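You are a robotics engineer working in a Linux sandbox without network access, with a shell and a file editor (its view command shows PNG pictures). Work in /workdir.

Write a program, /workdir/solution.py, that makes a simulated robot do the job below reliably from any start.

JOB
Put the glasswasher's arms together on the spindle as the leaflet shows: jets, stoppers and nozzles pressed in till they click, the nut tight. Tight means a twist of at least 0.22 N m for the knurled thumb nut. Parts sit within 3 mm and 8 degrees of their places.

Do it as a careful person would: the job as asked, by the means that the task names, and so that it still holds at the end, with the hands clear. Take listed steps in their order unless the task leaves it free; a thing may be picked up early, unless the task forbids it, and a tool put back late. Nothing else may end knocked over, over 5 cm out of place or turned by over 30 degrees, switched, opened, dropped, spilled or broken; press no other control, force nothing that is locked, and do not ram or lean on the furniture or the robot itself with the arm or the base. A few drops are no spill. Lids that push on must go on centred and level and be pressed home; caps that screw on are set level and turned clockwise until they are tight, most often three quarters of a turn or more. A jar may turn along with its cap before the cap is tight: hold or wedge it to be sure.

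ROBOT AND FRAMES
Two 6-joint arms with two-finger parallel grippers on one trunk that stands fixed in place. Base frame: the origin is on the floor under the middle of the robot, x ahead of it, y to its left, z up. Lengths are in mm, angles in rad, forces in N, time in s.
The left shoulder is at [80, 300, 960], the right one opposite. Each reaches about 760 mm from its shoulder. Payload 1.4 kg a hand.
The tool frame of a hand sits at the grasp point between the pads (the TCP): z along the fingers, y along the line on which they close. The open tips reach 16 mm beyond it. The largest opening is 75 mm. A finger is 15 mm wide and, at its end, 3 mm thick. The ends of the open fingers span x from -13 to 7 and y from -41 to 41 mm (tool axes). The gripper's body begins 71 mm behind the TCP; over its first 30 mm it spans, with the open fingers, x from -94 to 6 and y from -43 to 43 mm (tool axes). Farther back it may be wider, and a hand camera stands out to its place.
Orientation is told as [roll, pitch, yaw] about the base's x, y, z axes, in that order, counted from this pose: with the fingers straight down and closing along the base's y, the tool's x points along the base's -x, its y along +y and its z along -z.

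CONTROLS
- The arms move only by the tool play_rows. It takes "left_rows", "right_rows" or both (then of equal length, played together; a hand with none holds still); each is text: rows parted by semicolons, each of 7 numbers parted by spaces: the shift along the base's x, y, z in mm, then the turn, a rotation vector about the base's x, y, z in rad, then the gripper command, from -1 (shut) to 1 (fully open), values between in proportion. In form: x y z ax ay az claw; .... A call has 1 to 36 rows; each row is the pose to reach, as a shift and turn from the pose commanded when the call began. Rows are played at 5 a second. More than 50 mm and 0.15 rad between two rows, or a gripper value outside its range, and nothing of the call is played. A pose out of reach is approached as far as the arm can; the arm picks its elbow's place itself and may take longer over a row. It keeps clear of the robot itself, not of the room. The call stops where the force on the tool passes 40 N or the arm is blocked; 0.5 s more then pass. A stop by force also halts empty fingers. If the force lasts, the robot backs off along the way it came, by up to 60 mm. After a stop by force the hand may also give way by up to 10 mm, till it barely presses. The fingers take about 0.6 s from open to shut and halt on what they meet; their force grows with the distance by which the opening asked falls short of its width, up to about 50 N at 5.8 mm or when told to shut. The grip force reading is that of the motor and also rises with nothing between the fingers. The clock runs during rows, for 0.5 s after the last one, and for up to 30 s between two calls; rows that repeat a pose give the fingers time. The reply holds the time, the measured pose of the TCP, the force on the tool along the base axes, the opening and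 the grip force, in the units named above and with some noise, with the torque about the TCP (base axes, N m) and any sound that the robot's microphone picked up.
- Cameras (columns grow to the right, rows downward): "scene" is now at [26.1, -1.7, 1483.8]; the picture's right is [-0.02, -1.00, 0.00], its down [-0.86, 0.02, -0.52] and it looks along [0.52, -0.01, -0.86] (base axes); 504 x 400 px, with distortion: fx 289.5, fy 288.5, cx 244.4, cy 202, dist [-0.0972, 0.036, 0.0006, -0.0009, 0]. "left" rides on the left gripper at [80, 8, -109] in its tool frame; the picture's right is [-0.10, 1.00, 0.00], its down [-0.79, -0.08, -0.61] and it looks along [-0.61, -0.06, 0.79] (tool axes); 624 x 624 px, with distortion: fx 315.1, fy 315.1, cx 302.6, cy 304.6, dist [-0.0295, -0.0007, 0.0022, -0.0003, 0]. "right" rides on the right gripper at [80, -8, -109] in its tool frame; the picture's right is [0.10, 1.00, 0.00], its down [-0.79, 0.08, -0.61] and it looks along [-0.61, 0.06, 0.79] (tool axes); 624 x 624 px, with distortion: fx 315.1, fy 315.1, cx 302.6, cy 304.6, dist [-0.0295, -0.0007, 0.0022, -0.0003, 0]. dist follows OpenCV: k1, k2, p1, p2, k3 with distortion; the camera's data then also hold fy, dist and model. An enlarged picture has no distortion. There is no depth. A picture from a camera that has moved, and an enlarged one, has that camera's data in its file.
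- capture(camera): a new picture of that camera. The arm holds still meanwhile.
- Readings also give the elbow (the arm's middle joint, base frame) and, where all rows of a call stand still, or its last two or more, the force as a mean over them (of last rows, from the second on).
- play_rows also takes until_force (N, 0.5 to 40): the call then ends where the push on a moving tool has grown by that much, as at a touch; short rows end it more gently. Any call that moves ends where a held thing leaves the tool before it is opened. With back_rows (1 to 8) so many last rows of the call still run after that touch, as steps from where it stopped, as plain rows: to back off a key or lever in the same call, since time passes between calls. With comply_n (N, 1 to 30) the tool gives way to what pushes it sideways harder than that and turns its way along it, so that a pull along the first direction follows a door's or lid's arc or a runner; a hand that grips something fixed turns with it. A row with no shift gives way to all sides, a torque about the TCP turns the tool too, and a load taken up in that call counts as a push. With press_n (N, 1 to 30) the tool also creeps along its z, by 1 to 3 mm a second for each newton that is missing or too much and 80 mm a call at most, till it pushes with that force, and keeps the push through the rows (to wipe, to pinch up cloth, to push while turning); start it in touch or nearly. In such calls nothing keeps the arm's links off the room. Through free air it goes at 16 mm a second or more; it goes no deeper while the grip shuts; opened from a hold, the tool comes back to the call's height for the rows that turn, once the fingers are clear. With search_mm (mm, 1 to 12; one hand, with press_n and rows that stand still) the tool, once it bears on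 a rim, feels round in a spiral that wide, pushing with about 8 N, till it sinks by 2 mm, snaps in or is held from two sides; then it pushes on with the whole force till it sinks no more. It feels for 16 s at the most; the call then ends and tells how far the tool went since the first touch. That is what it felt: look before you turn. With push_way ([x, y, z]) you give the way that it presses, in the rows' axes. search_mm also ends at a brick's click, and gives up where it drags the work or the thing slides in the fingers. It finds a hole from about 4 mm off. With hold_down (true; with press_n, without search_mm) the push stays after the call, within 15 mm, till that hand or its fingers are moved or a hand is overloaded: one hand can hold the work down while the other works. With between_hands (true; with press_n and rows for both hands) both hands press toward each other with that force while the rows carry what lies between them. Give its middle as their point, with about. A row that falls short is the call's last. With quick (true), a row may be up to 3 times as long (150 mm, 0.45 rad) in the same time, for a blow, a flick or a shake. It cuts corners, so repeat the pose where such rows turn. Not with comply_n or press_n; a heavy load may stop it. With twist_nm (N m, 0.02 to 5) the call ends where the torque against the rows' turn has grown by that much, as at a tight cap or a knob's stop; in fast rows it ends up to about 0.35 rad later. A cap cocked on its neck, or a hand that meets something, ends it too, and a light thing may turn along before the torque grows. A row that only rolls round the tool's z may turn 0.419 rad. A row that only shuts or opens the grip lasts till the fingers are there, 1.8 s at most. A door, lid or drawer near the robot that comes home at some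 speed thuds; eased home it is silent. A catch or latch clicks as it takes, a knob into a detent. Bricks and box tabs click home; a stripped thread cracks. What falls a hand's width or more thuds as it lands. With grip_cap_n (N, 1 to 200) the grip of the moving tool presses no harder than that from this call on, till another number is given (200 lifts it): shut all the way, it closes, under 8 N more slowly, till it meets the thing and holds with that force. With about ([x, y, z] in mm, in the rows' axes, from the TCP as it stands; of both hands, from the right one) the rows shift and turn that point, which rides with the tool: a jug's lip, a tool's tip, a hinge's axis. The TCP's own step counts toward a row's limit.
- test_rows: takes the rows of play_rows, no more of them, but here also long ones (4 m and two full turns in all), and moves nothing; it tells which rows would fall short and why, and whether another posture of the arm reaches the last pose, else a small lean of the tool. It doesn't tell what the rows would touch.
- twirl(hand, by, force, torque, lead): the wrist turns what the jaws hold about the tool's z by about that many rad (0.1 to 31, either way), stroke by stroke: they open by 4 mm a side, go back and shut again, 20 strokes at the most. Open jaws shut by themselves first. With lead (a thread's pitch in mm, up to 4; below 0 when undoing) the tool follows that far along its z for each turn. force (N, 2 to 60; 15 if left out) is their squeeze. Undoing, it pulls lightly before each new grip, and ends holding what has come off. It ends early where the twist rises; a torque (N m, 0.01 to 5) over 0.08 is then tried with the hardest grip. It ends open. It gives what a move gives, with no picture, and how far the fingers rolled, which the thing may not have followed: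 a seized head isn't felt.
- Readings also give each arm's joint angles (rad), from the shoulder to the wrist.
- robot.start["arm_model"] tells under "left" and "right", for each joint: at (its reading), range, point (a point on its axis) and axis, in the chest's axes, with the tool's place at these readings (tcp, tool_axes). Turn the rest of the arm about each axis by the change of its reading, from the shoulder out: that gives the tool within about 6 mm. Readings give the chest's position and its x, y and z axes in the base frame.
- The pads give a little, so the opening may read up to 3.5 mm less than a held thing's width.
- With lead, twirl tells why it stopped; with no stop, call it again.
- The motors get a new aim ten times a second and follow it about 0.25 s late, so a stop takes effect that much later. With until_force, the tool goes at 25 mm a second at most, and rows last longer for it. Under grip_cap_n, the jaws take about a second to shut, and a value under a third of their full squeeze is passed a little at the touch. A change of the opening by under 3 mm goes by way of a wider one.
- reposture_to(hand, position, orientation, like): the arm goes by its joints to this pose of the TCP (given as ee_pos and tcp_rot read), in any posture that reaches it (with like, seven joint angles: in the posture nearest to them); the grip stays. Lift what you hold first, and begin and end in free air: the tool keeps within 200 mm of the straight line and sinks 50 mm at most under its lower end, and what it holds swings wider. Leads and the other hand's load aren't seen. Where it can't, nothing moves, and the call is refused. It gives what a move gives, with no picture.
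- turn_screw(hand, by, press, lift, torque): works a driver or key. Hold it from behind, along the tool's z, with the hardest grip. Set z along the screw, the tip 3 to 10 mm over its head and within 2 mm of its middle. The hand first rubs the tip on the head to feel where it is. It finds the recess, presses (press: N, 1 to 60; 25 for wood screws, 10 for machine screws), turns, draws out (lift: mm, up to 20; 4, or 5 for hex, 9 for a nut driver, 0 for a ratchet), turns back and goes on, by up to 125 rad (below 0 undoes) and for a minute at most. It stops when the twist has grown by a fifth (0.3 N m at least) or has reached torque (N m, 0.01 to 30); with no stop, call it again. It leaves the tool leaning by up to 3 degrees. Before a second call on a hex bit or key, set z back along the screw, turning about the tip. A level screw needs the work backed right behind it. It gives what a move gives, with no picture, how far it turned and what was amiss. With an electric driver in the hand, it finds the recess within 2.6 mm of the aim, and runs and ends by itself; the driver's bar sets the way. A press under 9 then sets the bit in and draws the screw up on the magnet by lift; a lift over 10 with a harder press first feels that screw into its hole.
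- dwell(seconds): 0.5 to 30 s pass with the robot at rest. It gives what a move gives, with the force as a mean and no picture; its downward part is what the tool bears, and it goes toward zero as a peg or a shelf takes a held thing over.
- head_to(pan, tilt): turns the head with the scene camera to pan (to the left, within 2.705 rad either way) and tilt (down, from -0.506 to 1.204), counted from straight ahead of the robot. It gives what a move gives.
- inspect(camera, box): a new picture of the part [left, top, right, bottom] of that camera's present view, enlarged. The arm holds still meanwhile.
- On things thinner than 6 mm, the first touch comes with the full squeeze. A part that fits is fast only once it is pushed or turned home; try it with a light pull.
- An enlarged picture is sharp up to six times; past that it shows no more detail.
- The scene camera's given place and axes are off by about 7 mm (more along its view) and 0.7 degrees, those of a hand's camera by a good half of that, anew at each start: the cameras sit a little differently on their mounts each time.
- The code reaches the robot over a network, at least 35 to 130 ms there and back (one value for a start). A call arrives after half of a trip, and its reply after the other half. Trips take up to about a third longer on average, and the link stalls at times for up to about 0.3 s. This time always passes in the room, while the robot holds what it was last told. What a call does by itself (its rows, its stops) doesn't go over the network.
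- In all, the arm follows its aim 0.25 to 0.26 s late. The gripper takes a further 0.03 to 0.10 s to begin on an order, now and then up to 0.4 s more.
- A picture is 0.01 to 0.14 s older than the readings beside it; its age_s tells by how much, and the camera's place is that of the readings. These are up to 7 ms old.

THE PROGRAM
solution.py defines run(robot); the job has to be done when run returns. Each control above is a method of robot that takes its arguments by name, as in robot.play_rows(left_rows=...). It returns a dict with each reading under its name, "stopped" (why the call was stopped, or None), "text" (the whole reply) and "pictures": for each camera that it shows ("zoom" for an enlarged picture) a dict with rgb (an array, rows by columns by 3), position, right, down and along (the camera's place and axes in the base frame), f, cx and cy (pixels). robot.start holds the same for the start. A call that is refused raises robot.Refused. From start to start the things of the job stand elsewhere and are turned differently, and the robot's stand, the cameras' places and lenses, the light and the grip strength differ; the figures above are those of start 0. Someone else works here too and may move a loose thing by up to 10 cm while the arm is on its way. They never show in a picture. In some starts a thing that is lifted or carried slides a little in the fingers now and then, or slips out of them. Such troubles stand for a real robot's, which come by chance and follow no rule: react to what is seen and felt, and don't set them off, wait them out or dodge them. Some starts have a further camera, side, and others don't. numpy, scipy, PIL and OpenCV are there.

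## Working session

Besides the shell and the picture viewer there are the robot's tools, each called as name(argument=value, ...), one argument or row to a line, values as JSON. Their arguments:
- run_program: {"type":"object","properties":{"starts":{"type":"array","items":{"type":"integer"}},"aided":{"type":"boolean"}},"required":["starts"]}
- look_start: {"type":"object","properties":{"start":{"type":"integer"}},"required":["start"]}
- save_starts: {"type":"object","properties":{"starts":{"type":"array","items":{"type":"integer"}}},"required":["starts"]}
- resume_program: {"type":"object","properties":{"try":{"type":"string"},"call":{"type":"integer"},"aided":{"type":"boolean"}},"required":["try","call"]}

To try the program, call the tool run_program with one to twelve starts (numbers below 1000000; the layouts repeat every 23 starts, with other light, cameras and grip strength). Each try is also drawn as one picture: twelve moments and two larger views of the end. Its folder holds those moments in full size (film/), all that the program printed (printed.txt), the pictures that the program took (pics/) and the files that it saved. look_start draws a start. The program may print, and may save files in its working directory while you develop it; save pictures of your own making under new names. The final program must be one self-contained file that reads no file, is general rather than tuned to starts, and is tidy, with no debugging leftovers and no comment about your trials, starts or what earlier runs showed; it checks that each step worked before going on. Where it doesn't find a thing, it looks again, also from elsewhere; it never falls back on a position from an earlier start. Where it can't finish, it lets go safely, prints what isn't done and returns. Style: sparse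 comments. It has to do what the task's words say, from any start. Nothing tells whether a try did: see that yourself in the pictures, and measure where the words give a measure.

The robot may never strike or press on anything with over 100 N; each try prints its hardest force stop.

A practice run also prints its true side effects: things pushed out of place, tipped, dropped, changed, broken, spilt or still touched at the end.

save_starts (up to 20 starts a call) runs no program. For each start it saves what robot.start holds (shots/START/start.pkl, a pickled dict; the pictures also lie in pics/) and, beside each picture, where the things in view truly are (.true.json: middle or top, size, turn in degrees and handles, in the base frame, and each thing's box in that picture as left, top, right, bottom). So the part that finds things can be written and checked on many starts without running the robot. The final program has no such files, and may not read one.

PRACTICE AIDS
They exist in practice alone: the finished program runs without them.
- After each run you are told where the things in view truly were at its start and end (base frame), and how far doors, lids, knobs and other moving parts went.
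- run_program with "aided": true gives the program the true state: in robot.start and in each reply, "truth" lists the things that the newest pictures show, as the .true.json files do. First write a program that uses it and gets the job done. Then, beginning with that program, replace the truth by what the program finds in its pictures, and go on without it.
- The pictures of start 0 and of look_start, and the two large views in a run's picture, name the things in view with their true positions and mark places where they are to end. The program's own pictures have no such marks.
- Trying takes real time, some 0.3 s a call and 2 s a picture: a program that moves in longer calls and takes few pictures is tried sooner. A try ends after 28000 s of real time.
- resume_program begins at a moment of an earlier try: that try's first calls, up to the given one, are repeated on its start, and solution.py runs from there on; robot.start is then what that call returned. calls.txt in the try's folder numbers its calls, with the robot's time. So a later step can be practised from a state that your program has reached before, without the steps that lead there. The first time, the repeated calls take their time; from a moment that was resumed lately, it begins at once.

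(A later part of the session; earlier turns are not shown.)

```bash
cd /workdir; cat src/j_hand.py src/g_arm.py
```

```text
class Hand(Arm):
    """An arm that knows what it holds and keeps clear of the things in the scene."""

    def __init__(self, robot, side):
        super().__init__(robot, side)
        self.held = self.hold = self.lens = None  # hold: the held thing's pose in the tool frame
        self.pinch, self.width = np.zeros(3), 60.
        self.home = frame(tool_axes(0, 0), [260, SIDES[side] * 480, 1000])

    @property
    def foot(self):
        return apply(self.pose, self.spot)

    def send(self, aims, claw=None, **options):
        stopped = super().send(aims, claw, **options)
        if self.held and (self.opening < self.width - 5 or "left the tool" in str(stopped)):
            raise Missing(self.release())
        return stopped

    def inward(self, point):
        return unit((self.chain.shoulder - point) * [1, 1, 0])

    def take(self, thing, hold, pinch, width):
        self.held, self.hold, self.pinch, self.width = thing, hold, pinch, width
        self.spot = hold[:3, 3]

    def release(self):
        thing, self.held, self.weight = self.held, None, 0.
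        thing.pose, self.spot = self.pose @ self.hold, self.pinch
        return thing

    def clearance(self, scene, tool, opening, q=None, within=15., table=True):
        points, ways, berth = gripper_skin()
        room = scene.clearance(apply(tool, points + opening * ways), berth, within + 4, table)
        if q is None:
            return room
        joints = self.chain.walk(q)[2]
        wrist = [joints[3], (joints[2] + 3 * joints[3]) / 4, joints[4] + 20 * unit(joints[4] - joints[5])]
        return min(room, scene.clearance(np.array(wrist), 50., within + 50))

    def has_spare(self, tool, length):
        """Whether the arm could reach that much farther out."""
        return self.chain.reach(moved(tool, -length * self.inward(tool[:3, 3])), 0.) is not None

    def fits(self, scene, tools, opening, margin):
        """Whether the tool reaches all these poses with room to spare."""
        return all(self.clearance(scene, tool, opening) > margin and (q := self.chain.reach(tool)) is not None
                   and self.clearance(scene, tool, opening, q) > margin for tool in tools)

    def room_at(self, scene, q, within=25.):
        tool = self.chain.true_tool(q)
        room = self.clearance(scene, tool, self.opening, q, within)
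        if self.held:
            room = min(room, scene.clearance(apply(tool @ self.hold, self.held.kind.skin), 0., within))
        return room

    def lifted(self, q, height):
        """Angles for the tool raised to a height, drawn toward the shoulder if need be."""
        pose = self.chain.true_tool(q)
        if pose[2, 3] > height - 5:
            return q
        for back in (0, 15, 35, 60, 90):
            raised = self.chain.reach(moved(pose, (height - pose[2, 3]) * UP + back * self.inward(pose[:3, 3])), .01)
            if raised is not None:
                return raised
        return None

    def is_clear(self, scene, path):
        """Whether a path keeps its distance, which may taper toward both ends."""
        lever = 100 + (self.held.kind.radius if self.held else 0)
        samples = [path[0]]
        for a, b in zip(path, path[1:]):
            step = gap(self.chain.forward(b), self.chain.forward(a))
            length = max(norm(step[:3]) + lever * norm(step[3:]), 250 * np.abs(b - a)[:3].max())
            samples += list(np.linspace(a, b, int(length / 12) + 2)[1:])
        tools = np.array([self.chain.forward(q)[:3, 3] for q in samples])
        first, last = (self.room_at(scene, q) - 1.5 for q in (path[0], path[-1]))
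        wanted = np.minimum(16, np.minimum(first + .06 * norm(tools - tools[0]), last + .06 * norm(tools - tools[-1])))
        order = np.argsort(np.arange(len(samples)) % 4, kind="stable")
        return all(self.room_at(scene, samples[k]) >= wanted[k] for k in order)

    def way_up(self, scene, q):
        """A clear way up from these angles, which may first go aside; or None."""
        for aside in (np.zeros(3), *circle(35, 25, count=6), *circle(80, 40, count=6)):
            via = self.chain.reach(moved(self.chain.true_tool(q), aside), -.01)
            if via is not None and (top := self.lifted(via, 950)) is not None and self.is_clear(scene, [q, via, top]):
                return [via, top]
        return None

    def routes(self, scene, goal):
        yield [goal]
        start, end = (self.chain.true_tool(q)[:3, 3] for q in (self.q, goal))
        for height in (820, 860, 905, 950, 1000):
            up, over = self.lifted(self.q, height), self.lifted(goal, height)
            if up is None or over is None or height < min(start[2], end[2]) + 5:
                continue
            yield [up, over, goal]
            for share in (1., .5, 0.):
                tucked = (up + over) / 2 if share == .5 else (up if share else over).copy()
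                tucked[0], tucked[5] = (up[0] + over[0]) / 2, up[5] + (1 - share) * (over[5] - up[5])
                pose = self.chain.true_tool(tucked)
                pose[:3, 3] += 90 * self.inward(pose[:3, 3])
                if (tucked := self.chain.reach(pose)) is not None:
                    yield [up, tucked, over, goal]
        if (up := self.way_up(scene, self.q)) and (down := self.way_up(scene, goal)):
            yield [*up, *down[::-1], goal]

    def travel(self, scene, pose):
        """Goes to a pose by the lowest way that is clear."""
        self.resync()
        goal = self.chain.reach(pose, -.01)
        if goal is None:
            raise Trouble("out of reach")
        scene = scene.without(self.held)
        for route in self.routes(scene, goal):
            if self.is_clear(scene, [self.q, *route]):
                if self.follow(route, 40., pause=True):
                    raise Trouble("stopped on the way")
                return
        raise Trouble("no clear way")

    def rise(self, height):
        """Goes straight up, or else up and back."""
        for back in (0, .3, .8) if height > 1 else ():
            try:
                return self.glide(moved(self.pose, height * (UP + back * self.inward(self.foot))), 12., free=not self.held)
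            except Missing:
                raise
            except Trouble:
                continue

    def settle_at(self, goal, point=(0, 0, 0), within=.6, tries=7):
        """Nudges till a point of the tool is where it would be at the goal; tells the miss that is left."""
        for tried in range(tries):
            if norm(apply(goal, point) - apply(self.pose, point)) < within * (1 + tried / tries):
                break
            self.nudge(goal, point)
        return apply(self.pose, point) - apply(goal, point)

    def look(self, window=None):
        picture = super().look(window)
        if self.lens is not None:
            picture.white = self.lens.white
        return picture

    def camera_at(self, tool):
        """What the camera would be with the tool at this pose."""
        camera = copy(self.lens)
        camera.pose, camera.tool = tool @ inverse(self.lens.tool) @ self.lens.pose, tool
        return camera

    def zoom(self, point, radius):
        camera = self.camera_at(self.pose)
        half = np.clip(radius * camera.f / max(camera.local(point)[2], 1), 52, 300)
        centre = np.clip(camera.project(point), half, camera.size - 1 - half)
        return self.look([int(value) for value in (*(centre - half), *(centre + half))])


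class Arm:
    """Moves one arm. Each motor trails its command by a lag of friction, and each link its motor by some play."""

    STIFFNESS = vec(80, 80, 80, 10, 10, 10)  # N m per rad
    BAND = vec(6, 22, 15, 14, 10, 11) / 1000

    def __init__(self, robot, side):
        self.robot, self.side = robot, side
        self.chain = Chain(robot.start["arm_model"][side], np.array(robot.start["chest position"]))
        self.ahead, self.behind = self.BAND.copy(), -self.BAND  # the lags, which are learnt on the way
        self.motors = np.array(robot.start[side + "_joint angles"])[JOINTS]
        self.claw, self.play, self.bend, self.lost = 1., np.zeros(6), 0., False
        self.clicks = []  # 1 for each plug heard to snap in, -1 for each heard to pop out
        self.weight, self.spot = 0., np.zeros(3)  # what the tool carries, and where on it that and any push act
        self.read(robot.start)
        self.aim = self.motors

    @property
    def slack(self):
        return np.maximum(-self.chain.errors[46:], 1e-5)

    @property
    def q(self):
        return self.motors - self.slack * self.play

    @property
    def pose(self):
        return self.chain.true_tool(self.q)

    @property
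    def clicked(self):
        return self.clicks[-1:] == [1]

    def listen(self, reply):
        self.clicks += [1 if word == "snap" else -1 for word in re.findall("snap|pop", str(reply.get("heard")))]
        return reply

    def pass_through(self, motors):
        self.play = np.clip(self.play + (motors - self.motors) / self.slack, -1, 1)
        self.motors = motors

    def read(self, reply):
        roll, pitch, yaw = reply[self.side + "_tcp_rot"]
        axes = turn(yaw * UP) @ turn([0, pitch, 0]) @ turn([roll, 0, 0]) @ TOOL_DOWN
        joints = np.array(reply[self.side + "_joint angles"])[JOINTS]
        finer = self.chain.solve(frame(axes, reply[self.side + "_ee_pos"]))
        self.pass_through(joints if finer is None or np.abs(finer - joints).max() > .05 else finer)
        self.opening = reply[self.side + "_opening"]
        self.force = np.array(reply.get(self.side + "_mean force", reply[self.side + "_ft_force"]))
        self.torque = np.array(reply[self.side + "_torque"])
        self.reply = self.listen(reply)

    def wait(self, seconds):
        self.read(self.robot.dwell(seconds=seconds))

    def send(self, aims, claw=None, **options):
        """Plays commanded joint angles as rows; tells why the call was stopped, if it was."""
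        self.claw = self.claw if claw is None else claw
        for first in range(0, len(aims), 36):
            origin = self.chain.forward(self.aim)
            rows = [[*gap(self.chain.forward(aim), origin), self.claw] for aim in aims[first:first + 36]]
            text = "; ".join(" ".join(f"{value:.5f}" for value in row) for row in rows)
            self.read(self.robot.play_rows(**{self.side + "_rows": text}, **options))
            self.aim = aims[first + len(rows) - 1]
            self.lost |= any("out of reach" in key for key in self.reply)
            if self.reply["stopped"]:
                self.aim, self.bend, self.lost = self.motors, 0., True
                break
        return self.reply["stopped"]

    def resync(self):
        """After a stop the command is no longer known; this sets it anew."""
        if self.lost:
            pose = self.chain.forward(self.motors)
            angles = Rotation.from_matrix(pose[:3, :3] @ TOOL_DOWN).as_euler("xyz")
            try:
                self.listen(self.robot.reposture_to(hand=self.side, position=pose[:3, 3].tolist(),
                                                    orientation=angles.tolist(), like=np.insert(self.motors, 2, 0).tolist()))
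                self.aim, self.bend, self.lost = self.motors, 0., False
                self.wait(.5)
            except self.robot.Refused:
                pass

    def rows_to(self, start, end, step):
        """Even joint steps in which the tool goes no farther than step."""
        count = int(np.abs(end - start)[:3].max() / .12) + 1
        while True:
            path = np.linspace(start, end, count + 1)
            poses = [self.chain.forward(q) for q in path]
            worst = max(max(norm(g[:3]) / step, norm(g[3:]) / .14) for g in map(gap, poses[1:], poses))
            if worst <= 1:
                return list(path[1:])
            count = max(count + 1, int(count * worst))

    def follow(self, path, step=45., rest=2, pause=False, free=True, push=0., **options):
        """Takes the links through these angles, each led by its lag, and eases out. A joint that stays is unloaded."""
        self.resync()
        aims, start, last, way = [self.aim], self.motors, self.q, np.zeros(6)
        for q in path:
            moves = np.abs(q - last) > .0007
            if pause and not moves.any() and q is not path[-1]:
                continue
            way, last = np.where(moves, np.sign(q - last), way), np.where(moves, q, last)
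            lead = np.select([way > 0, way < 0], [self.ahead, self.behind], (self.ahead + self.behind) / 2)
            bend = self.bending(q) * (self.weight - push)
            if len(aims) == 1 and step < 45:
                aims += self.rows_to(self.aim, start + .85 * lead + (self.bend if push else bend), 45.)
            elif pause and len(aims) > 1:
                aims += [aims[-1]]
            motors = np.where(way, last + self.slack * way, start)
            aims += self.rows_to(aims[-1], motors + lead + bend, step)
            if q is not path[-1]:
                self.pass_through(motors)
        aims[-1:] = [aims[-1] + share * (aims[-2] - aims[-1]) for share in (.4, .1, 0)]
        self.bend = bend
        stopped = self.send(aims[1:] + aims[-1:] * rest, **options)
        lag = self.aim - self.motors - bend
        LAGS.append((self.side, start, self.motors, way, lag, step, free, self.ahead.copy(), self.behind.copy()))  #dev
        if free and not self.lost:
            slid = (np.abs(self.motors - start) > .003) | (way * lag > way * lead)
            learn = (.7 if step < 5 else .35) * slid * (way * lag > 0) * (np.abs(lag) < 3 * self.BAND)
            self.ahead += learn * (way > 0) * (lag - self.ahead)
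            self.behind += learn * (way < 0) * (lag - self.behind)
        return stopped

    def jacobian(self, point, q=None):
        _, axes, points, _ = self.chain.true_walk(self.q if q is None else q, 0.)
        return np.c_[np.cross(axes, point - points), axes].T

    def near_angles(self, goal, point):
        """Angles that bring a point of the tool to its place at the goal and spare the wrist small changes."""
        q = self.chain.reach(goal, -.02)
        if q is None:
            raise Trouble("out of reach")
        spared = (np.abs(q - self.q) < .012) & (np.arange(6) >= 4)
        q = np.where(spared, self.q, q)
        miss = apply(goal, point) - apply(self.chain.true_tool(q), point)
        q[:3] += np.linalg.solve(self.jacobian(apply(goal, point), q)[:3, :3], miss)
        return q

    def nudge(self, goal, point=(0, 0, 0), step=3., **options):
        return self.follow([self.near_angles(goal, point)], step, **options)

    def swing(self, place, q=None):
        """How a place on the tool moves with the base, the shoulder and the wrist's pitch."""
        return self.jacobian(place, q)[:3, [0, 1, 3]]

    def line_up(self, point, target, within, tries=6):
        """Trims base and wrist till a swing of the shoulder alone would take a point of the tool to the target."""
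        for left in range(tries, -1, -1):
            place = apply(self.pose, point)
            slopes = self.swing(place)
            change = np.linalg.solve(slopes, target - place)
            misses = np.abs(change) * norm(np.cross(slopes.T, unit(slopes[:, 1])))
            note("    line_up", misses * np.sign(change), "height", place[2] - target[2])  #dev
            if misses.max() < within * (1.5 - left / tries / 2) or not left:
                return misses.max()
            change *= misses > .6 * within
            height = (place + slopes @ change - target)[2]
            change[1] = (5 - height) / slopes[2, 1] * (height < 2.5)
            self.follow([self.q + np.insert(change, [2, 3, 3], 0)], 6., 1)

    def swing_by(self, point, rise, **options):
        """Raises or lowers a point of the tool with the shoulder alone."""
        self.follow([self.q + np.eye(6)[1] * rise / self.swing(apply(self.pose, point))[2, 1]], 5., 1, **options)

    def bending(self, q):
        """How far each joint yields to a newton that pushes the spot up."""
        return self.jacobian(apply(self.chain.true_tool(q), self.spot), q)[2] / self.STIFFNESS / 1000

    def give(self):
        """How far the spot then yields."""
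        return 1000 * self.bending(self.q) ** 2 @ self.STIFFNESS

    def push(self, goal, force):
        """Bears down with a force, bending each joint just as far as that takes."""
        return self.follow([self.near_angles(goal, self.spot)], 12., free=False, push=force)

    def relax(self):
        """Takes the command back to where the joints are, so that the tool presses no more."""
        self.follow([self.q], 20., 1, free=False)

    def line(self, end, start=None, step=15.):
        """Joint angles along a straight line of the true tool."""
        start = self.pose if start is None else start
        whole = gap(end, start)
        count = int(max(norm(whole[:3]) / step, norm(whole[3:]) / .1)) + 1
        path = [self.chain.reach(moved(start, *np.split(whole * k / count, 2)), -.02) for k in range(1, count + 1)]
        if any(q is None for q in path):
            raise Trouble("out of reach")
        return path

    def glide(self, end, step=20., **options):
        return self.follow(self.line(end, step=step), step, **options)

    def set_opening(self, opening, **options):
        self.send([self.aim] * 2, float(np.clip(opening / 37.5 - 1, -1, 1)), **options)

    def look(self, window=None):
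        """A picture of the hand camera, or of a window of its view."""
        if window is None:
            data = self.listen(self.robot.capture(camera=self.side))["pictures"][self.side]
        else:
            data = self.listen(self.robot.inspect(camera=self.side, box=window))["pictures"]["zoom"]
        picture = Picture(data, self.side, self.motors, self.play, self.opening)
        self.chain.place(picture)
        return picture
```

```bash
cd /workdir; cat src/l_watch.py src/h_scene.py src/i_finding.py
```

```text
# The left hand's viewpoints (x, y, z, heading and lean in degrees); the right hand's mirror them.
VIEWPOINTS = [(300, 330, 990, 0, -5), (290, 510, 980, 25, 0), (390, 580, 960, 50, 10), (450, 560, 960, -30, 20),
              (500, 480, 950, 10, 22), (520, 330, 960, -5, 20), (470, 400, 920, -75, 30), (380, 300, 930, -100, -10),
              (450, 230, 940, 65, 5), (510, 170, 960, -25, 25), (480, 80, 950, -70, 30), (400, 60, 950, 15, 20),
              (310, 110, 970, -20, -5)]


class Watch:
    """Both hands, and what their cameras tell of the table."""

    def __init__(self, robot):
        self.hands = [Hand(robot, side) for side in SIDES]
        self.active, self.scene = self.hands[0], Scene()
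        self.spots = None  # points of the table among the things

    @property
    def stand(self):
        return self.scene.of(STAND)[0]

    def lacking(self):
        return [kind for kind in FIXTURES + PARTS if len(self.scene.of(kind)) < kind.count]

    def park(self, hand):
        if norm(gap(hand.pose, hand.home)[:3]) > 40:
            hand.travel(self.scene, hand.home)

    def take_turn(self, hand):
        for other in self.hands:
            if other is not hand:
                self.park(other)
        hand.lost |= hand is not self.active  # a stop of the other arm resets this one's command too
        self.active = hand

    def viewpoints(self, shift=(0, 0, 0), swing=0):
        return [(hand, frame(tool_axes(SIDES[hand.side] * (heading + swing) * DEG, lean * DEG),
                             (vec(x, y, z) + shift) * [1, SIDES[hand.side], 1]))
                for hand in self.hands for x, y, z, heading, lean in VIEWPOINTS]

    def viewpoints_near(self, place, count=7):
        def remoteness(viewpoint):
            camera = viewpoint[0].camera_at(viewpoint[1])
            pixel = camera.project(place)
            seen = camera.local(place)[2] > 50 and camera.shows(pixel, 50)
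            return norm(camera.eye - place) + 1e3 * (not seen or sample(covered(camera), pixel[None, None])[0, 0])

        viewpoints = self.viewpoints()
        return [viewpoints[k] for k in sorted(np.argsort([remoteness(viewpoint) for viewpoint in viewpoints])[:count])]

    def photograph(self, viewpoints):
        pictures = []
        for hand, pose in viewpoints:
            try:
                self.take_turn(hand)
                hand.travel(self.scene, pose)
            except Trouble:
                continue
            if hand.opening < 70:
                hand.set_opening(75)
            pictures.append(hand.look())
        return pictures

    def calibrate(self, pictures):
        calibration = Calibration({hand.side: hand.chain for hand in self.hands}, pictures)
        calibration.align_pairs()
        calibration.adjust()
        for hand in self.hands:
            own = [picture for picture in pictures if picture.side == hand.side]
            share = fit_fingers(hand.chain, own)
            note("fingers", hand.side, len(own), share, gap(hand.chain.grip, np.eye(4)))  #dev
            white = np.median([gripper_grey(picture) for picture in own], 0)
            for picture in own:
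                picture.white, picture.tool = white, picture.tool @ hand.chain.grip
            hand.lens = own[0]

    def survey(self):
        pictures = self.photograph(self.viewpoints())
        self.calibrate(pictures)
        find_things(self.scene, Overhead(pictures), FIXTURES + PARTS, 3.)
        if len(self.scene.things) < 8:
            raise Trouble("the things are not to be seen")
        change = levelling(self.scene)
        note("levelling", apply(change, [500, 0, 740]) - [500, 0, 740], turn_of(change[:3, :3]) / DEG)  #dev
        for hand in self.hands:
            hand.chain.rebase(change)
        for picture in pictures:
            picture.pose, picture.tool = change @ picture.pose, change @ picture.tool
        for thing in self.scene.things[1:]:
            thing.pose = change @ thing.pose
            if thing.kind in (STAND, RACK, WASH, RINSE):
                thing.pose = level(np.r_[thing.pose[:2, 3], TABLE], yaw_of(thing.pose))
        for thing in self.scene.things[1:]:
            thing.pose, share = identify(thing.kind, thing.pose, self.scene.without(thing), pictures)
            note("found", thing, share)  #dev
            if thing.kind.round and share < .55:
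                self.scene.things.remove(thing)
        find_things(self.scene, Overhead(pictures), FIXTURES + PARTS)
        keep("survey", pictures)  #dev
        note("second find", *[f"{fmt(t)} {t.share:.2f}" for t in self.scene.things[-3:]], len(self.scene.things))  #dev
        if self.lacking():
            self.search(lambda: not self.lacking(), first=1)
        if not self.scene.of(STAND):
            raise Trouble("the stand is not to be seen")
        outline = np.vstack([apply(thing.pose, thing.kind.solids[0].points) for thing in self.scene.things[1:]])
        planes = ConvexHull(outline[:, :2]).equations
        grid = np.array(list(product(range(300, 640, 15), range(-540, 541, 15), [TABLE])))
        self.spots = grid[(grid[:, :2] @ planes[:, :2].T + planes[:, 2] < 0).all(1)]

    def review(self, pictures):
        """Brings what is known of the loose parts up to date."""
        for thing in self.scene.loose():
            others = self.scene.without(thing)
            if len(others.views(pictures, thing.middle, thing.kind.radius * .7)) >= 3:
                pose, share = identify(thing.kind, thing.pose, others, pictures)
                if share < .25:
                    note("gone", thing, share)  #dev
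                    self.scene.things.remove(thing)
                elif norm(apply(pose, thing.kind.centre) - thing.middle) > 2.5 or pose[:3, 2] @ thing.pose[:3, 2] < .95:
                    note("moved", thing, "to", Thing(thing.kind, pose), share)  #dev
                    thing.pose = pose
        known = len(self.scene.things)  #dev
        find_things(self.scene, Overhead(pictures), FIXTURES + PARTS, 1.5)
        note("review", *[f"{fmt(t)} {t.share:.2f}" for t in self.scene.things[known:]], "lacking", [k.name for k in self.lacking()])  #dev
        keep("review", (self, pictures))  #dev

    def search(self, found, place=None, first=0):
        """Looks round a place, then over the whole table from changing viewpoints, till found() says so."""
        rounds = [self.viewpoints(), self.viewpoints((-15, -45, -10), 25), self.viewpoints((-40, 40, 25), -25)][first:]
        for viewpoints in ([] if place is None else [self.viewpoints_near(place)]) + rounds:
            self.review(self.photograph(viewpoints))
            if found():
                return


class Thing:
    def __init__(self, kind, pose):
        self.kind, self.pose = kind, pose
        self.fitted = False

    @property
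    def middle(self):
        return apply(self.pose, self.kind.centre)

    @property
    def top(self):
        return np.r_[self.middle[:2], apply(self.pose, self.kind.skin)[:, 2].max()]

    @property
    def upright(self):
        return tilt_of(self.pose) < 25 * DEG

    def distance(self, points, within=30.):
        """Each point's distance from the thing, exact only up to within."""
        local = apply(inverse(self.pose), points)
        result = np.full(len(points), within)
        near = np.flatnonzero((np.abs(local - self.kind.centre) < self.kind.half + within).all(1))
        if len(near):
            local = local[near]
            low, high = local.min(0) - within, local.max(0) + within
            for solid in self.kind.solids:
                if (solid.low < high).all() and (solid.high > low).all():
                    result[near] = np.minimum(result[near], solid.distance(local))
        return result


class Scene:
    """What is known of the things on the table."""

    def __init__(self, things=None):
        self.things = [Thing(PLATFORM, np.eye(4))] if things is None else things

    def of(self, *kinds):
        return [thing for thing in self.things if thing.kind in kinds]

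    def loose(self, *kinds):
        return [thing for thing in self.of(*kinds or PARTS) if not thing.fitted]

    def without(self, *things):
        return Scene([thing for thing in self.things if thing not in things])

    def plus(self, *things):
        return Scene(self.things + list(things))

    def ground(self, points):
        """Height of the table, the stand's plates or the rack under each point."""
        height = np.full(points.shape[:-1], TABLE)
        for thing in self.of(STAND, RACK):
            local = apply(inverse(thing.pose), points)[..., :2]
            for solid in thing.kind.solids[:2]:
                height[(np.abs(local) < solid.high[:2]).all(-1)] = TABLE + solid.high[2]
        return height

    def clearance(self, points, berth=0., within=15., table=True):
        """The least distance of these points from the table and the things, less their berth."""
        gaps = np.minimum(points[:, 2] - TABLE, within) if table else np.full(len(points), within)
        low, high = points.min(0), points.max(0)
        for thing in self.things:
            centre = apply(thing.pose, thing.kind.centre)
            reach = np.abs(thing.pose[:3, :3]) @ thing.kind.half + within
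            if (centre - reach < high).all() and (centre + reach > low).all():
                gaps = np.minimum(gaps, thing.distance(points, within))
        return (gaps - berth).min()

    def views(self, pictures, point, radius, most=6):
        """The nearest pictures that show this place, each with what may stand in the way."""
        views = []
        for picture in sorted(pictures, key=lambda p: norm(p.eye - point)):
            depth = picture.local(point)[2]
            if depth < 40 or not picture.shows(picture.project(point), 8 - max(radius - 25, 0) * picture.f / depth):
                continue
            hiding = [(gripper(picture.opening)[:-2], picture.tool)]
            ray = np.linspace(picture.eye, point, 60)
            hiding += [(thing.kind.solids, thing.pose) for thing in self.things
                       if thing.distance(ray, radius + 6).min() < radius + 5]
            around = point + vec((0, 0, 4), (.6, 0, 0), (-.6, 0, 0), (0, .6, 0), (0, -.6, 0)) * [radius, radius, 1]
            if in_sight(picture, around, hiding).sum() >= 3:
                views.append((picture, hiding))
            if len(views) == most:
                break
        return views


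class Overhead:
    """What several pictures agree on, seen from above."""

    CELL = 2.5

    def __init__(self, pictures, low=(230, -800), high=(880, 720)):
        self.pictures = pictures
        self.xs, self.ys = (np.arange(a, b, self.CELL) for a, b in zip(low, high))
        self.grid = np.stack(np.broadcast_arrays(self.xs[:, None], self.ys, TABLE), -1)

    def colours(self, heights, names, hiding=()):
        """For each colour, how much the places at these heights show of it."""
        points = self.grid.copy()
        points[..., 2] = heights
        total, weights = np.zeros((len(names),) + points.shape[:2]), np.full(points.shape[:2], 1e-4)
        for picture in self.pictures:
            pixels = picture.project(points)
            rays = picture.eye - points
            seen = picture.shows(pixels) & (picture.local(points)[..., 2] > 40)
            seen &= sample(covered(picture, hiding, 3), pixels) == 0
            weight = rays[seen][:, 2] / norm(rays[seen]) ** 2
            rgb = sample(picture.rgb, pixels)[seen]
            weights[seen] += weight
            for layer, name in zip(total, names):
                layer[seen] += weight * likeness(rgb, name, picture.white)
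        return dict(zip(names, (total / weights).astype(np.float32)))

    def stencil(self, kind, yaw):
        """Positive on a thing's footprint and negative in a band round it."""
        half = int((kind.radius + 20) / self.CELL)
        inside = np.zeros((2 * half + 1,) * 2, np.uint8)
        solids = [box((0, 45), kind.half[1] * vec(-1, 1), (0, 1), None)] if kind is LEAFLET else kind.solids[:2]
        for solid in solids:
            corners = apply(level((0, 0, 0), yaw), solid.points)[:, 1::-1] / self.CELL + half
            cv2.fillConvexPoly(inside, cv2.convexHull((corners * 8).round().astype(np.int32)), 1, shift=3)
        distance = cv2.distanceTransform(1 - inside, cv2.DIST_L2, 3) * self.CELL
        band = (distance > 4) & (distance < 15)
        if kind is LEAFLET:
            band[half + 12:] = False
        return (inside / inside.sum() - band / band.sum()).astype(np.float32)

    def places(self, kind, layer, count):
        """The likeliest places of a kind of thing, best first, as level poses."""
        span = {STAND: 90, RACK: 90, LEAFLET: 24}.get(kind, 0 if kind.round else 90)
        yaws = np.arange(-span, span + 1, 3) * DEG
        best, best_yaw = np.full(layer.shape, -1., np.float32), np.zeros(layer.shape)
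        for yaw in yaws:
            score = cv2.filter2D(layer, -1, self.stencil(kind, yaw), borderType=cv2.BORDER_CONSTANT)
            best_yaw[score > best] = yaw
            best = np.maximum(best, score)
        if kind.round:
            best[np.hypot(self.grid[..., 0] - 60, np.abs(self.grid[..., 1]) - 300) > 745] = -1
        peaks = np.argwhere((best == ndimage.maximum_filter(best, 7 if kind.round else 15)) & (best > .12))
        peaks = sorted(map(tuple, peaks), key=lambda cell: -best[cell])[:count]
        return [(level(self.grid[cell], best_yaw[cell]), best[cell]) for cell in peaks]


def slack(kind, pose, shift, height=.7):
    """How far a thing may lie from this pose of rest: shift, then turn."""
    if not kind.round:
        return vec(shift, shift, height, height / 200, height / 200, .05)
    if abs(pose[2, 2]) < .7:
        return vec(shift, shift, height, .06, .06, .3)
    tilt = .1 if pose[2, 3] > TABLE + 9 and pose[2, 2] > 0 else .01
    return vec(shift, shift, height + 10 * tilt, tilt, tilt, .001)


def rests(kind, place, scene):
    """The poses in which a round part may rest near a place, the usual ones first."""
    under = scene.ground(place[None])[0]
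    grounds = sorted(set(scene.ground(place + circle(9, 0))) | {under}, key=lambda ground: abs(ground - under))
    feet = [np.r_[place[:2], ground] for ground in grounds]
    poses = [level(foot - kind.stem * UP) for foot in feet if kind.stem and foot[2] > TABLE + 10]
    poses += [level(foot) for foot in feet]
    if kind.stem or kind is NUT:
        poses.append(flipped(kind, level(feet[0])))
    if kind is not BUSH:
        poses += [resting(kind, feet[0], yaw, np.pi / 2) for yaw in np.arange(0, 180 if kind is SLEEVE else 360, 36) * DEG]
    return poses


def tumbles(kind, place, scene):
    """The poses in which an arm may lie along a level pose: any side up, on the table or propped on other things."""
    foot, yaw = np.r_[apply(place, kind.centre)[:2], TABLE], yaw_of(place)
    poses = [resting(kind, foot, yaw, roll=roll * DEG) for roll in (0, 180, 90, -90)]

    def propped(pitch):
        pose = resting(kind, foot, yaw, pitch)
        points = apply(pose, np.linspace((-kind.half[0], 0, 8), (kind.half[0], 0, 8), 60))
        lift = next((lift for lift in range(0, 110, 4) if scene.clearance(points + lift * UP, table=False) > 6), 110)
        return pose[2, 3] + lift, pitch, lift

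    _, pitch, lift = min(map(propped, np.arange(-30, 31, 3) * DEG))
    if pitch or lift:
        poses += [resting(kind, foot + lift * UP, yaw, pitch, roll * DEG) for roll in (0, 180, 90, -90)]
    return poses


def filling(views, kind, pose):
    """Share of the thing's silhouettes that has its colour."""
    points = apply(pose, kind.centre + .7 * (kind.skin[kind.skin[:, 2] > kind.waist[0]] - kind.centre))
    if kind is NUT:
        points = apply(pose, circle(12, kind.height))
    shares = []
    for picture, hiding in views:
        pixels = picture.project(points)
        keep = picture.shows(pixels) & in_sight(picture, points, hiding)
        if keep.any():
            shares.append(likeness(sample(picture.rgb, pixels[keep][None]), kind.colour, picture.white).mean())
    return np.mean(shares) if shares else 0.


def identify_long(kind, place, scene, pictures, height):
    views = scene.views(pictures, apply(place, kind.centre), kind.radius * .7, 8)
    best = fit_pose(views, kind.solids, place, slack(kind, place, 8, height), (9, 6, 4, 2, 1.5))[:2]
    if kind in PARTS and best[1] < .56 and height < 3:
        spread = vec(8, 8, 8, 0, 0, 0) * np.eye(6)
        spread[3:, 3:] = level((0, 0, 0), yaw_of(place))[:3, :3] * vec(.25, .06, .06)
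        for start in tumbles(kind, place, scene):
            pose, share, _ = fit_pose(views, kind.solids, start, spread @ spread.T, (12, 8, 5, 3, 2, 1.5), kind.centre)
            note("  tumble", Thing(kind, start), "->", Thing(kind, pose), share)  #dev
            if share > best[1] + .02:
                best = pose, share
    return best


def identify(kind, place, scene, pictures, height=.7):
    """The pose of rest near a place that best fits the pictures, and how well it does."""
    if not kind.round:
        return identify_long(kind, place, scene, pictures, height)
    middle = apply(place, kind.centre)
    views = scene.views(pictures, np.r_[middle[:2], scene.ground(middle[None])[0] + kind.height / 2], kind.radius + 3)
    best, best_share = place, 0.
    for start in rests(kind, middle, scene):
        if best_share > .8 and abs(start[2, 2]) < .7 <= abs(best[2, 2]):
            break
        spread = slack(kind, start, 4, height)
        pose, share, _ = fit_pose(views, kind.solids, start, spread, (5, 3, 1.5), kind.centre)
        share -= .01 * ((apply(pose, kind.centre) - apply(start, kind.centre))[2] / spread[2]) ** 2
        share -= .04 * (start[2, 2] < .7)
        if share > best_share and filling(views, kind, pose) > .4:
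            best, best_share = pose, share
        elif best_share == 0 and abs(start[2, 2]) < .7 and filling(views, kind, pose) < .2:
            break
    return best, best_share


def find_things(scene, overhead, kinds, height=.7):
    """Adds to the scene what it lacks of these kinds, as far as the pictures show it."""
    def add(kind, layer):
        missing = kind.count - len(scene.of(kind))
        found = []
        for place, score in overhead.places(kind, layer, missing + 2 + 2 * kind.round):
            if kind is LEAFLET:
                place = place @ LEAFLET_LEAN
            elif any(thing.distance(place[None, :3, 3] + {RACK: 24, STAND: 14}.get(thing.kind, 10) * UP)[0] < 2
                     for thing in scene.things if kind.round or thing.kind is not STAND):
                continue
            pose, share = identify(kind, place, scene, overhead.pictures, height)
            found.append((share + score / 2, share, Thing(kind, pose)))
            if sum(share > .5 for _, share, _ in found) >= missing:
                break
        for _, share, thing in sorted(found, key=lambda entry: -entry[0]):
            apart = all(norm(thing.middle - other.middle) > 12 for other in scene.things)
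            if share > (.42 if kind.colour in ("grey", "white", "black") else .25) and apart and len(scene.of(kind)) < kind.count:
                thing.share = share  #dev
                scene.things.append(thing)

    def hiding(supports):
        return [(thing.kind.solids if supports or thing.kind not in (STAND, RACK) else thing.kind.solids[2:], thing.pose)
                for thing in scene.things]

    lacking = [kind for kind in kinds if len(scene.of(kind)) < kind.count]
    for kind in lacking:
        if not kind.round:
            for top in {STAND: [5], RACK: [20], LEAFLET: [5]}.get(kind, [16, 40, 70] if height < 3 else [16]):
                if not scene.of(kind):
                    add(kind, overhead.colours(TABLE + top, [kind.colour], hiding(top < 30))[kind.colour])
    for kind in lacking:
        if kind.round:
            heights = scene.ground(overhead.grid) + (17 if kind is NUT else 11)
            add(kind, overhead.colours(heights, [kind.colour], hiding(kind in (NUT, BUSH)))[kind.colour])


def levelling(scene):
    """The change of frame that sets the things' feet on a level table."""
    feet = np.array([thing.pose[:3, 3] for thing in scene.things
                     if thing.upright and thing.kind not in (LEAFLET, PLATFORM)])
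    ground = np.array([TABLE if not thing.kind.round else scene.ground(thing.pose[None, :3, 3])[0]
                       for thing in scene.things if thing.upright and thing.kind not in (LEAFLET, PLATFORM)])
    centre = feet.mean(0)
    basis, off = np.c_[np.ones(len(feet)), (feet - centre)[:, :2]], feet[:, 2] - ground
    plane = vec(np.median(off), 0, 0)
    for tolerance in (4, 2, 1, 1):
        weights = 4 * (ground < TABLE + 10) / (1 + ((basis @ plane - off) / tolerance) ** 2) ** 2
        plane = np.linalg.solve(basis.T * weights @ basis + np.diag([1e-3, 4e4, 4e4]), basis.T @ (weights * off))
    rotation = tip_onto(unit(vec(-plane[1], -plane[2], 1)), UP)
    return frame(rotation, centre - rotation @ centre - plane[0] * UP)
```

```bash
cd /workdir; cat src/a_geometry.py src/b_kinematics.py src/d_models.py
```

```text
"""Assembles the glasswasher's wash and rinse arms on their spindle.

The hand cameras survey the table and calibrate both arms. Each part is then
measured closely, gripped, measured again in the hand, fitted and checked.
Lengths are in mm and angles in rad.
"""
import re
from copy import copy
from functools import cached_property, lru_cache
from itertools import accumulate, islice, product

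import cv2
import numpy as np
from scipy import ndimage, sparse
from scipy.sparse.csgraph import connected_components
from scipy.spatial import ConvexHull
from scipy.spatial.transform import Rotation

DEG = np.pi / 180
UP = np.array([0., 0., 1.])
TOOL_DOWN = np.diag([-1., 1., -1.])
TABLE = 740.  # the calibration shifts the frame until the table top lies here
SIDES = {"right": -1, "left": 1}
JOINTS = [0, 1, 3, 4, 5, 6]


class Trouble(Exception):
    """A step did not work out."""


class Missing(Trouble):
    """A thing is not where it was thought to be."""


class Hopeless(Exception):
    """The job cannot be finished."""


def vec(*values):
    return np.array(values, float)


def norm(v):
    return np.linalg.norm(v, axis=-1)


def unit(v):
    return v / np.maximum(norm(v), 1e-12)[..., None]


def wrap(angle, period=2 * np.pi):
    return (angle + period / 2) % period - period / 2


def skew(v):
    x, y, z = np.moveaxis(np.asarray(v, float), -1, 0)
    o = 0 * x
    return np.stack([o, -z, y, z, o, -x, -y, x, o], -1).reshape(x.shape + (3, 3))


def turn(v):
    return cv2.Rodrigues(np.asarray(v, float))[0]


def turn_of(matrix):
    return Rotation.from_matrix(matrix).as_rotvec()


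def nearest_rotation(matrix):
    u, _, vt = np.linalg.svd(matrix)
    return u @ vt


def frame(rotation=None, position=(0, 0, 0)):
    pose = np.eye(4)
    if rotation is not None:
        pose[:3, :3] = rotation
    pose[:3, 3] = position
    return pose


def level(position, yaw=0.):
    return frame(turn(yaw * UP), position)


def yaw_of(pose):
    return np.arctan2(pose[1, 0], pose[0, 0])


def inverse(pose):
    return frame(pose[:3, :3].T, -pose[:3, 3] @ pose[:3, :3])


def apply(pose, points):
    return np.asarray(points, float) @ pose[:3, :3].T + pose[:3, 3]


def moved(pose, shift=(0, 0, 0), rotation=(0, 0, 0)):
    return frame(turn(rotation) @ pose[:3, :3], pose[:3, 3] + shift)


def gap(pose, origin):
    """Shift and rotation vector that lead from origin to pose."""
    return np.r_[pose[:3, 3] - origin[:3, 3], turn_of(pose[:3, :3] @ origin[:3, :3].T)]


def tool_axes(heading, lean, roll=0.):
    """With lean > 0 the fingers point forward along the heading; without roll they close level."""
    return turn(heading * UP) @ turn([roll, 0, 0]) @ turn([0, -lean, 0]) @ TOOL_DOWN


def lean_of(tool):
    return np.arctan2(-tool[2, 0], -tool[2, 2])


def tip_onto(a, b):
    """Smallest rotation that takes direction a to b."""
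    axis = np.cross(a, b)
    if norm(axis) < 1e-9:
        return np.eye(3) if a @ b > 0 else turn(np.pi * unit(np.cross(a, [.6, .8, .1])))
    return turn(unit(axis) * np.arctan2(norm(axis), a @ b))


def tilt_of(pose):
    return np.arccos(np.clip(pose[2, 2], -1, 1))


class Picture:
    """A hand camera's picture; pose is the best estimate of the camera's true pose."""

    blocked = None  # a mask of the pixels whose edges are to be ignored

    def __init__(self, data, side, joints, play, opening):
        self.rgb = np.asarray(data["rgb"], np.uint8)
        self.side, self.joints, self.play, self.opening = side, joints, play, opening
        self.f = data["f"]
        self.matrix = np.array([[self.f, 0, data["cx"]], [0, data.get("fy", self.f), data["cy"]], [0, 0, 1.]])
        self.dist = np.array(data.get("dist", np.zeros(5)), float)
        axes = nearest_rotation(np.c_[data["right"], data["down"], data["along"]])
        self.read = frame(axes, data["position"])
        self.pose = self.read.copy()
        self.tool = None
        self.size = vec(self.rgb.shape[1], self.rgb.shape[0])

    @property
    def eye(self):
        return self.pose[:3, 3]

    def local(self, points):
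        return (np.asarray(points, float) - self.eye) @ self.pose[:3, :3]

    def project(self, points):
        p = self.local(points)
        depth = np.maximum(p[..., 2], 1.)
        x, y = np.clip(p[..., 0] / depth, -2, 2), np.clip(p[..., 1] / depth, -2, 2)
        if self.dist.any():
            k1, k2, p1, p2, k3 = self.dist
            r2 = x * x + y * y
            s = 1 + r2 * (k1 + r2 * (k2 + r2 * k3))
            x, y = (x * s + 2 * p1 * x * y + p2 * (r2 + 2 * x * x),
                    y * s + 2 * p2 * x * y + p1 * (r2 + 2 * y * y))
        k = self.matrix
        return np.stack([x * k[0, 0] + k[0, 2], y * k[1, 1] + k[1, 2]], -1)

    def normalise(self, pixels):
        pixels = np.asarray(pixels, float).reshape(-1, 1, 2)
        return cv2.undistortPoints(pixels, self.matrix, self.dist).reshape(-1, 2)

    def rays(self, pixels):
        xy = self.normalise(pixels)
        return unit(np.c_[xy, np.ones(len(xy))]) @ self.pose[:3, :3].T

    def shows(self, pixels, margin=2):
        return ((pixels >= margin) & (pixels <= self.size - 1 - margin)).all(-1)


def sample(image, pixels):
    pixels = np.asarray(pixels, np.float32)
    flat = pixels.reshape(-1, pixels.shape[-2], 2)
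    values = cv2.remap(image, flat, None, cv2.INTER_LINEAR, borderMode=cv2.BORDER_REPLICATE)
    return values.reshape(pixels.shape[:-1] + image.shape[2:])


class Chain:
    """An arm's kinematics as the motors tell it, and a fitted model of the true arm."""

    HOME = vec(0, 0, np.pi / 2, np.pi / 2, np.pi / 2, 0)
    # Errors: a shift and turn before each joint, the camera's mount, sag, and each joint's play.
    MEAN = np.r_[0, 0, 0, 0, -.85 * DEG, 0, 0, 0, 0, 0, .3 * DEG, 0, np.zeros(30),
                 vec(.03, .01, .48, .9) * DEG, vec(-.17, -.05, -.01, -.05, -.09, -.08) * DEG]
    SPREAD = np.r_[(np.array([[10, 5, 3, .15, .45, .35], [.4, .3, .5, .1, .45, .1], [.4, .3, .5, .1, .4, .1],
                              [.6, .3, .4, .1, 2.6, .1], [.3, .3, .4, 1.5, .1, .1], [.3, .3, .5, .5, .1, 2.9],
                              [2.8, 2.8, 2.6, .3, .3, .3]]) * [1, 1, 1, DEG, DEG, DEG]).ravel(),
                   vec(.02, .02, .15, .25) * DEG, np.full(6, .03 * DEG)]

    def __init__(self, model, chest):
        self.at = np.array(model["at"])[JOINTS]
        self.limits = np.array(model["range"])[JOINTS]
        self.points = np.array(model["point"])[JOINTS] + chest
        self.axes = unit(np.array(model["axis"])[JOINTS])
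        self.tool = frame(nearest_rotation(np.array(model["tool_axes"]).T), np.array(model["tcp"]) + chest)
        self.tool, self.axes, self.points = self.walk(self.HOME)[:3]
        self.at = self.HOME
        self.shoulder = self.points[0]
        self.errors = self.MEAN.copy()
        self.grip = np.eye(4)  # the fingers' true frame within the flange's tool frame

    def walk(self, q, links=None):
        rotation, shift = np.eye(3), np.zeros(3)
        axes, points, frames = [], [], []
        for j in range(6):
            p = self.points[j]
            frames.append(rotation)
            if links is not None:
                step = turn(links[j, 3:])
                shift = shift + rotation @ (links[j, :3] + p - step @ p)
                rotation = rotation @ step
            axes.append(rotation @ self.axes[j])
            points.append(rotation @ p + shift)
            step = turn(self.axes[j] * (q[j] - self.at[j]))
            shift = shift + rotation @ (p - step @ p)
            rotation = rotation @ step
        return frame(rotation, shift) @ self.tool, np.array(axes), np.array(points), frames

    def forward(self, q):
        return self.walk(q)[0]

    def weight_moments(self, q):
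        tool, axes, p, _ = self.walk(q)
        masses = [(1, 1.4, (p[1] + p[2]) / 2), (2, 1.1, (p[2] + p[3]) / 2), (4, .8, (p[3] + p[5]) / 2),
                  (5, .9, apply(tool, [-44, 0, -110]))]
        moments = np.zeros(6)
        for last, mass, centre in masses:
            lever = centre - p[:last + 1]
            moments[:last + 1] += mass * 9.81e-3 * (axes[:last + 1, 1] * lever[:, 0] - axes[:last + 1, 0] * lever[:, 1])
        return moments[1:5]

    def true_walk(self, q, play):
        bent = q + self.errors[46:] * play
        bent[1:5] += self.errors[42:46] * self.weight_moments(q)
        return self.walk(bent, self.errors[:36].reshape(6, 6))

    def true_tool(self, q, play=0.):
        return self.true_walk(q, play)[0] @ self.grip

    def true_camera(self, picture):
        """The camera's true pose and its derivatives by the errors."""
        q = picture.joints
        tool, axes, points, frames = self.true_walk(q, picture.play)
        mount = inverse(self.forward(q)) @ picture.read
        pose = tool @ moved(mount, self.errors[36:39], self.errors[39:42])
        blocks = []
        for axes_j, origin in zip(frames + [tool[:3, :3]], [*points, pose[:3, 3]]):
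            blocks.append(np.block([[axes_j, skew(origin - pose[:3, 3]) @ axes_j], [np.zeros((3, 3)), axes_j]]))
        by_joint = np.c_[np.cross(axes, pose[:3, 3] - points), axes].T
        blocks += [by_joint[:, 1:5] * self.weight_moments(q), by_joint * picture.play]
        return pose, np.hstack(blocks)

    def place(self, picture):
        picture.pose = self.true_camera(picture)[0]
        picture.tool = self.true_tool(picture.joints, picture.play)

    def rebase(self, change):
        """Carries the whole true arm along with a change of the world's frame."""
        pivot = self.points[0]
        self.errors[:3] = apply(change, pivot + self.errors[:3]) - pivot
        self.errors[3:6] = turn_of(change[:3, :3] @ turn(self.errors[3:6]))

    def angles(self, pose):
        """Closed-form angles of the elbow-up posture for an ideal arm, or None."""
        p = self.points
        offset = apply(inverse(self.tool), [p[5, 0], p[5, 1], p[4, 2]])
        wrist = apply(pose, offset) - self.shoulder
        bearing = np.arctan2(wrist[1], wrist[0])
        axes = turn(-bearing * UP) @ pose[:3, :3]
        pitch = np.arctan2(axes[0, 2], -axes[2, 2])
        drop = p[3, 2] - p[4, 2]
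        u = norm(wrist[:2]) - drop * np.sin(pitch) - (p[1, 0] - p[0, 0])
        v = wrist[2] + drop * np.cos(pitch) - (p[1, 2] - p[0, 2])
        upper, fore = norm(p[2] - p[1]), norm(p[3] - p[2])
        bend = (u * u + v * v - upper ** 2 - fore ** 2) / (2 * upper * fore)
        if abs(bend) > 1.06:
            return None
        bend = np.arccos(np.clip(bend, -1, 1))
        shoulder = np.arctan2(u, v) - np.arctan2(fore * np.sin(bend), upper + fore * np.cos(bend))
        elbow = bend + np.arcsin((p[3, 2] - p[2, 2]) / fore)
        across = np.arcsin(np.clip(axes[1, 2], -1, 1))
        rest = turn([-across, 0, 0]) @ turn([0, pitch, 0]) @ axes
        signs = np.sign(self.axes.sum(1))
        return vec(bearing * signs[0], shoulder, elbow, np.pi - pitch - shoulder - elbow,
                   np.pi / 2 + across * signs[4], np.arctan2(-rest[0, 1], rest[1, 1]) * signs[5])

    def solve(self, pose, forward=None):
        """Angles at which the given forward map, by default the motors' own, yields the pose."""
        forward = forward or self.forward
        aim = pose
        for _ in range(8):
            q = self.angles(aim)
            if q is None:
                return None
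            miss = inverse(forward(q)) @ pose
            if norm(miss[:3, 3]) < .03 and np.trace(miss) > 4 - 1e-7:
                return q
            aim = aim @ miss
        return q if norm(miss[:3, 3]) < .5 else None

    def room(self, q):
        """Least distance of any joint from its end or from the stretched elbow."""
        return min((q - self.limits[:, 0]).min(), (self.limits[:, 1] - q).min(), q[2] - .45)

    def reach(self, pose, margin=.04):
        """Motor angles that bring the true tool to the pose, or None."""
        q = self.angles(pose)
        if q is None or self.room(q) < -.3:
            return None
        q = self.solve(pose, self.true_tool)
        return q if q is not None and self.room(q) >= margin else None


@lru_cache(64)
def gripper_at(opening):
    waist = [(6, 0, -10.5), (6, 8.1, -10.5), (-24, 0, -10.5), (-32, 5.5, -10.5)]
    tip = [(6, 0, 16), (6, 2.8, 16.4), (-5.3, 0, 16), (-9, 2.8, 15.5), (-18, 0, 1), *waist]
    blade = [(6, 0, -52), (6, 25, -52), (-50, 0, -52), (-94, 22, -52), (-62, 12, -32), *waist]
    root = [(x, y, z) for x in (-94, 6) for y in (3, 26) for z in (-50, -69)]
    solids = [Solid((np.array(piece) + [0, opening / 2, 0]) * [1, side, 1], "black")
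              for piece in (tip, blade, root) for side in (-1, 1)]
    camera = box((-12, 12), (-20, 20), (-12, 12), None).points @ turn([0, 37.7 * DEG, 0]) + [87, 0, -118.5]
    return solids + [box((-94, 7), (-43, 43), (-61, -88), None), box((-94, -70), (-43, 43), (-88, -110), None),
                     lathe([(30, -88), (30, -185)], None, x=-44), box((-20, 85), (-12, 12), (-116, -129), None),
                     Solid(camera, None)]


def gripper(opening):
    """The gripper's pieces in the tool frame: fingertips, blades, roots, body, and last the camera."""
    return gripper_at(round(opening * 5) / 5)


@lru_cache(1)
def gripper_skin():
    """Points on the shut gripper, the way each moves as it opens, and the berth each is given."""
    pieces = zip(gripper(0), [2.5] * 2 + [7] * 2 + [11] * 7, [-1, 1] * 3 + [0] * 5)
    skins = [(solid.skin(spacing), way) for solid, spacing, way in pieces]
    points = np.vstack([skin for skin, _ in skins])
    ways = np.concatenate([np.full(len(skin), way) for skin, way in skins])
    return points, ways[:, None] * vec(0, .5, 0), np.clip((4 - points[:, 2]) / 15, 0, 4)


class Kind:
    """A kind of thing. Its frame stands on its foot; a long thing lies along x."""

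    def __init__(self, name, colour, solids, count=1, waist=None, stem=0., sockets=(), weight=0.):
        self.name, self.colour, self.solids, self.count, self.weight = name, colour, solids, count, weight
        self.waist, self.stem, self.sockets = waist, stem, sockets  # waist: the heights fit to be gripped
        points = np.vstack([solid.points for solid in solids])
        self.height, self.radius = points[:, 2].max(), norm(points[:, :2]).max()
        self.centre, self.half = (points.max(0) + points.min(0)) / 2, np.ptp(points, axis=0) / 2
        self.round = self.radius < 20

    @cached_property
    def skin(self):
        return np.vstack([solid.skin(4 if self.round else 7) for solid in self.solids])


def plug(name, colour, count, stem, shoulder, profile):
    peg = lathe([(stem - .7, 0), (stem, .7), (stem, shoulder + .4)], colour)
    body = lathe([(profile[0][0] - .6, shoulder), (profile[0][0], shoulder + .6), *profile], colour)
    return Kind(name, colour, [peg, body], count, (shoulder + .6, profile[0][1]), shoulder)


def wash_arm():
    sockets = [(side * x, 26.) for x in (50, 83, 116, 149) for side in (-1, 1)]
    rings = [disc(11.2, 17.4, z, "grey", x, 6.7, 1.2) if abs(x) > 140 else disc(9.5, 17.4, z, "grey", x, 4.95, 1.2)
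             for x, z in sockets]
    return Kind("wash arm", "grey", [bar([(139, 17), (167, 12)], 0, 18, 3, "grey"),
                                     disc(22, 0, 22, "grey", bore=6.6), *rings],
                waist=(1, 17), sockets=sockets, weight=1.2)


def rinse_arm():
    sockets = [(side * x, 23.) for x in (60.5, 116) for side in (-1, 1)]
    rings = [disc(7, 15.4, z, "", x, 4) for x, z in sockets]
    return Kind("rinse arm", "grey", [bar([(135, 6.7)], 2, 16, 1, ""), disc(17, 0, 18, "", bore=6.7), *rings],
                waist=(3, 15), sockets=sockets, weight=1.8)


def stand():
    solids = [bar([(30, 150)], 0, 5, 1.5, "grey"), bar([(115, 30)], 0, 5, 1.5, "grey"), disc(22, 4, 19.5, ""),
              lathe([(6, 19), (6, 110.5)], ""), lathe([(4.95, 110), (4.95, 128), (3.8, 130)], "")]
    for order, at, half, seat in (([1, 0, 2], 133, 22.7, 30.5), ([0, 1, 2], 88, 12.75, 85.8)):
        horn = [(half, seat), (half - 4.8, seat), (half - 4.8, seat + 5.5), (half - 1.5, seat + 11), (half, seat + 11)]
        block = [(y, z) for y in (-half, half) for z in (5, seat)]
        for outline in (block, horn, [(-y, z) for y, z in horn]):
            solids += [Solid(np.array([(side * at + x, y, z) for x in (-4.8, 4.8) for y, z in outline])[:, order], "black")
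                       for side in (-1, 1)]
    bolts = [lathe([(5, 4), (5, 8)], None, x, y) for x, y in ((55, 0), (-55, 0), (0, 70), (0, -70))]
    return Kind("stand", "grey", solids + bolts)


BLUE = plug("blue jet", "blue", 4, 4.7, 6.6, [(8, 17), (5, 21.1)])
YELLOW = plug("yellow jet", "yellow", 2, 4.7, 6.6, [(8, 17), (5, 21.1)])
NOZZLE = plug("nozzle", "red", 4, 3.65, 6, [(7, 16.2), (3.6, 21)])
STOPPER = plug("stopper", "black", 2, 6.45, 7, [(10.45, 17.2), (9, 18.8)])
BUSH = Kind("bush", "white", [disc(16, 0, 12, "white", bore=6.5)], 2, (.6, 11.4))
SLEEVE = Kind("sleeve", "green", [disc(12.5, 0, 30, "green", bore=6.5)], 1, (.6, 29.4))
NUT = Kind("nut", "grey", [disc(17.8, 4.3, 18, "", bore=5.1, chamfer=.8, bevel=.8), lathe([(12, 0), (12, 4.5)], None)],
           1, (5, 17.4), weight=1.3)
WASH, RINSE, STAND = wash_arm(), rinse_arm(), stand()
RACK = Kind("rack", "white", [box((-80, 80), (-100, 100), (1.5, 20), "grey")])
LEAFLET = Kind("leaflet", "white", [box((0, 4), (-212, 212), (0, 300), "grey")])
LEAFLET_LEAN = frame(turn([0, 30 * DEG, 0]))
PLATFORM = Kind("platform", None, [box((-300, 175), (-440, 440), (0, 865), None)])
SPINDLE_TOP = 130.
FIXTURES = [STAND, RACK, LEAFLET]
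PARTS = [WASH, RINSE, BLUE, YELLOW, NOZZLE, SLEEVE, BUSH, NUT, STOPPER]


def flipped(kind, pose):
    return pose @ frame(turn([np.pi, 0, 0]), kind.height * UP)


def resting(kind, place, yaw, pitch=0., roll=0.):
    """The pose of a thing thus turned whose middle is over a place and whose lowest point is level with it."""
    axes = turn(yaw * UP) @ turn([0, pitch, 0]) @ turn([roll, 0, 0])
    return frame(axes, place - np.r_[(axes @ kind.centre)[:2], (kind.skin @ axes[2]).min()])
```

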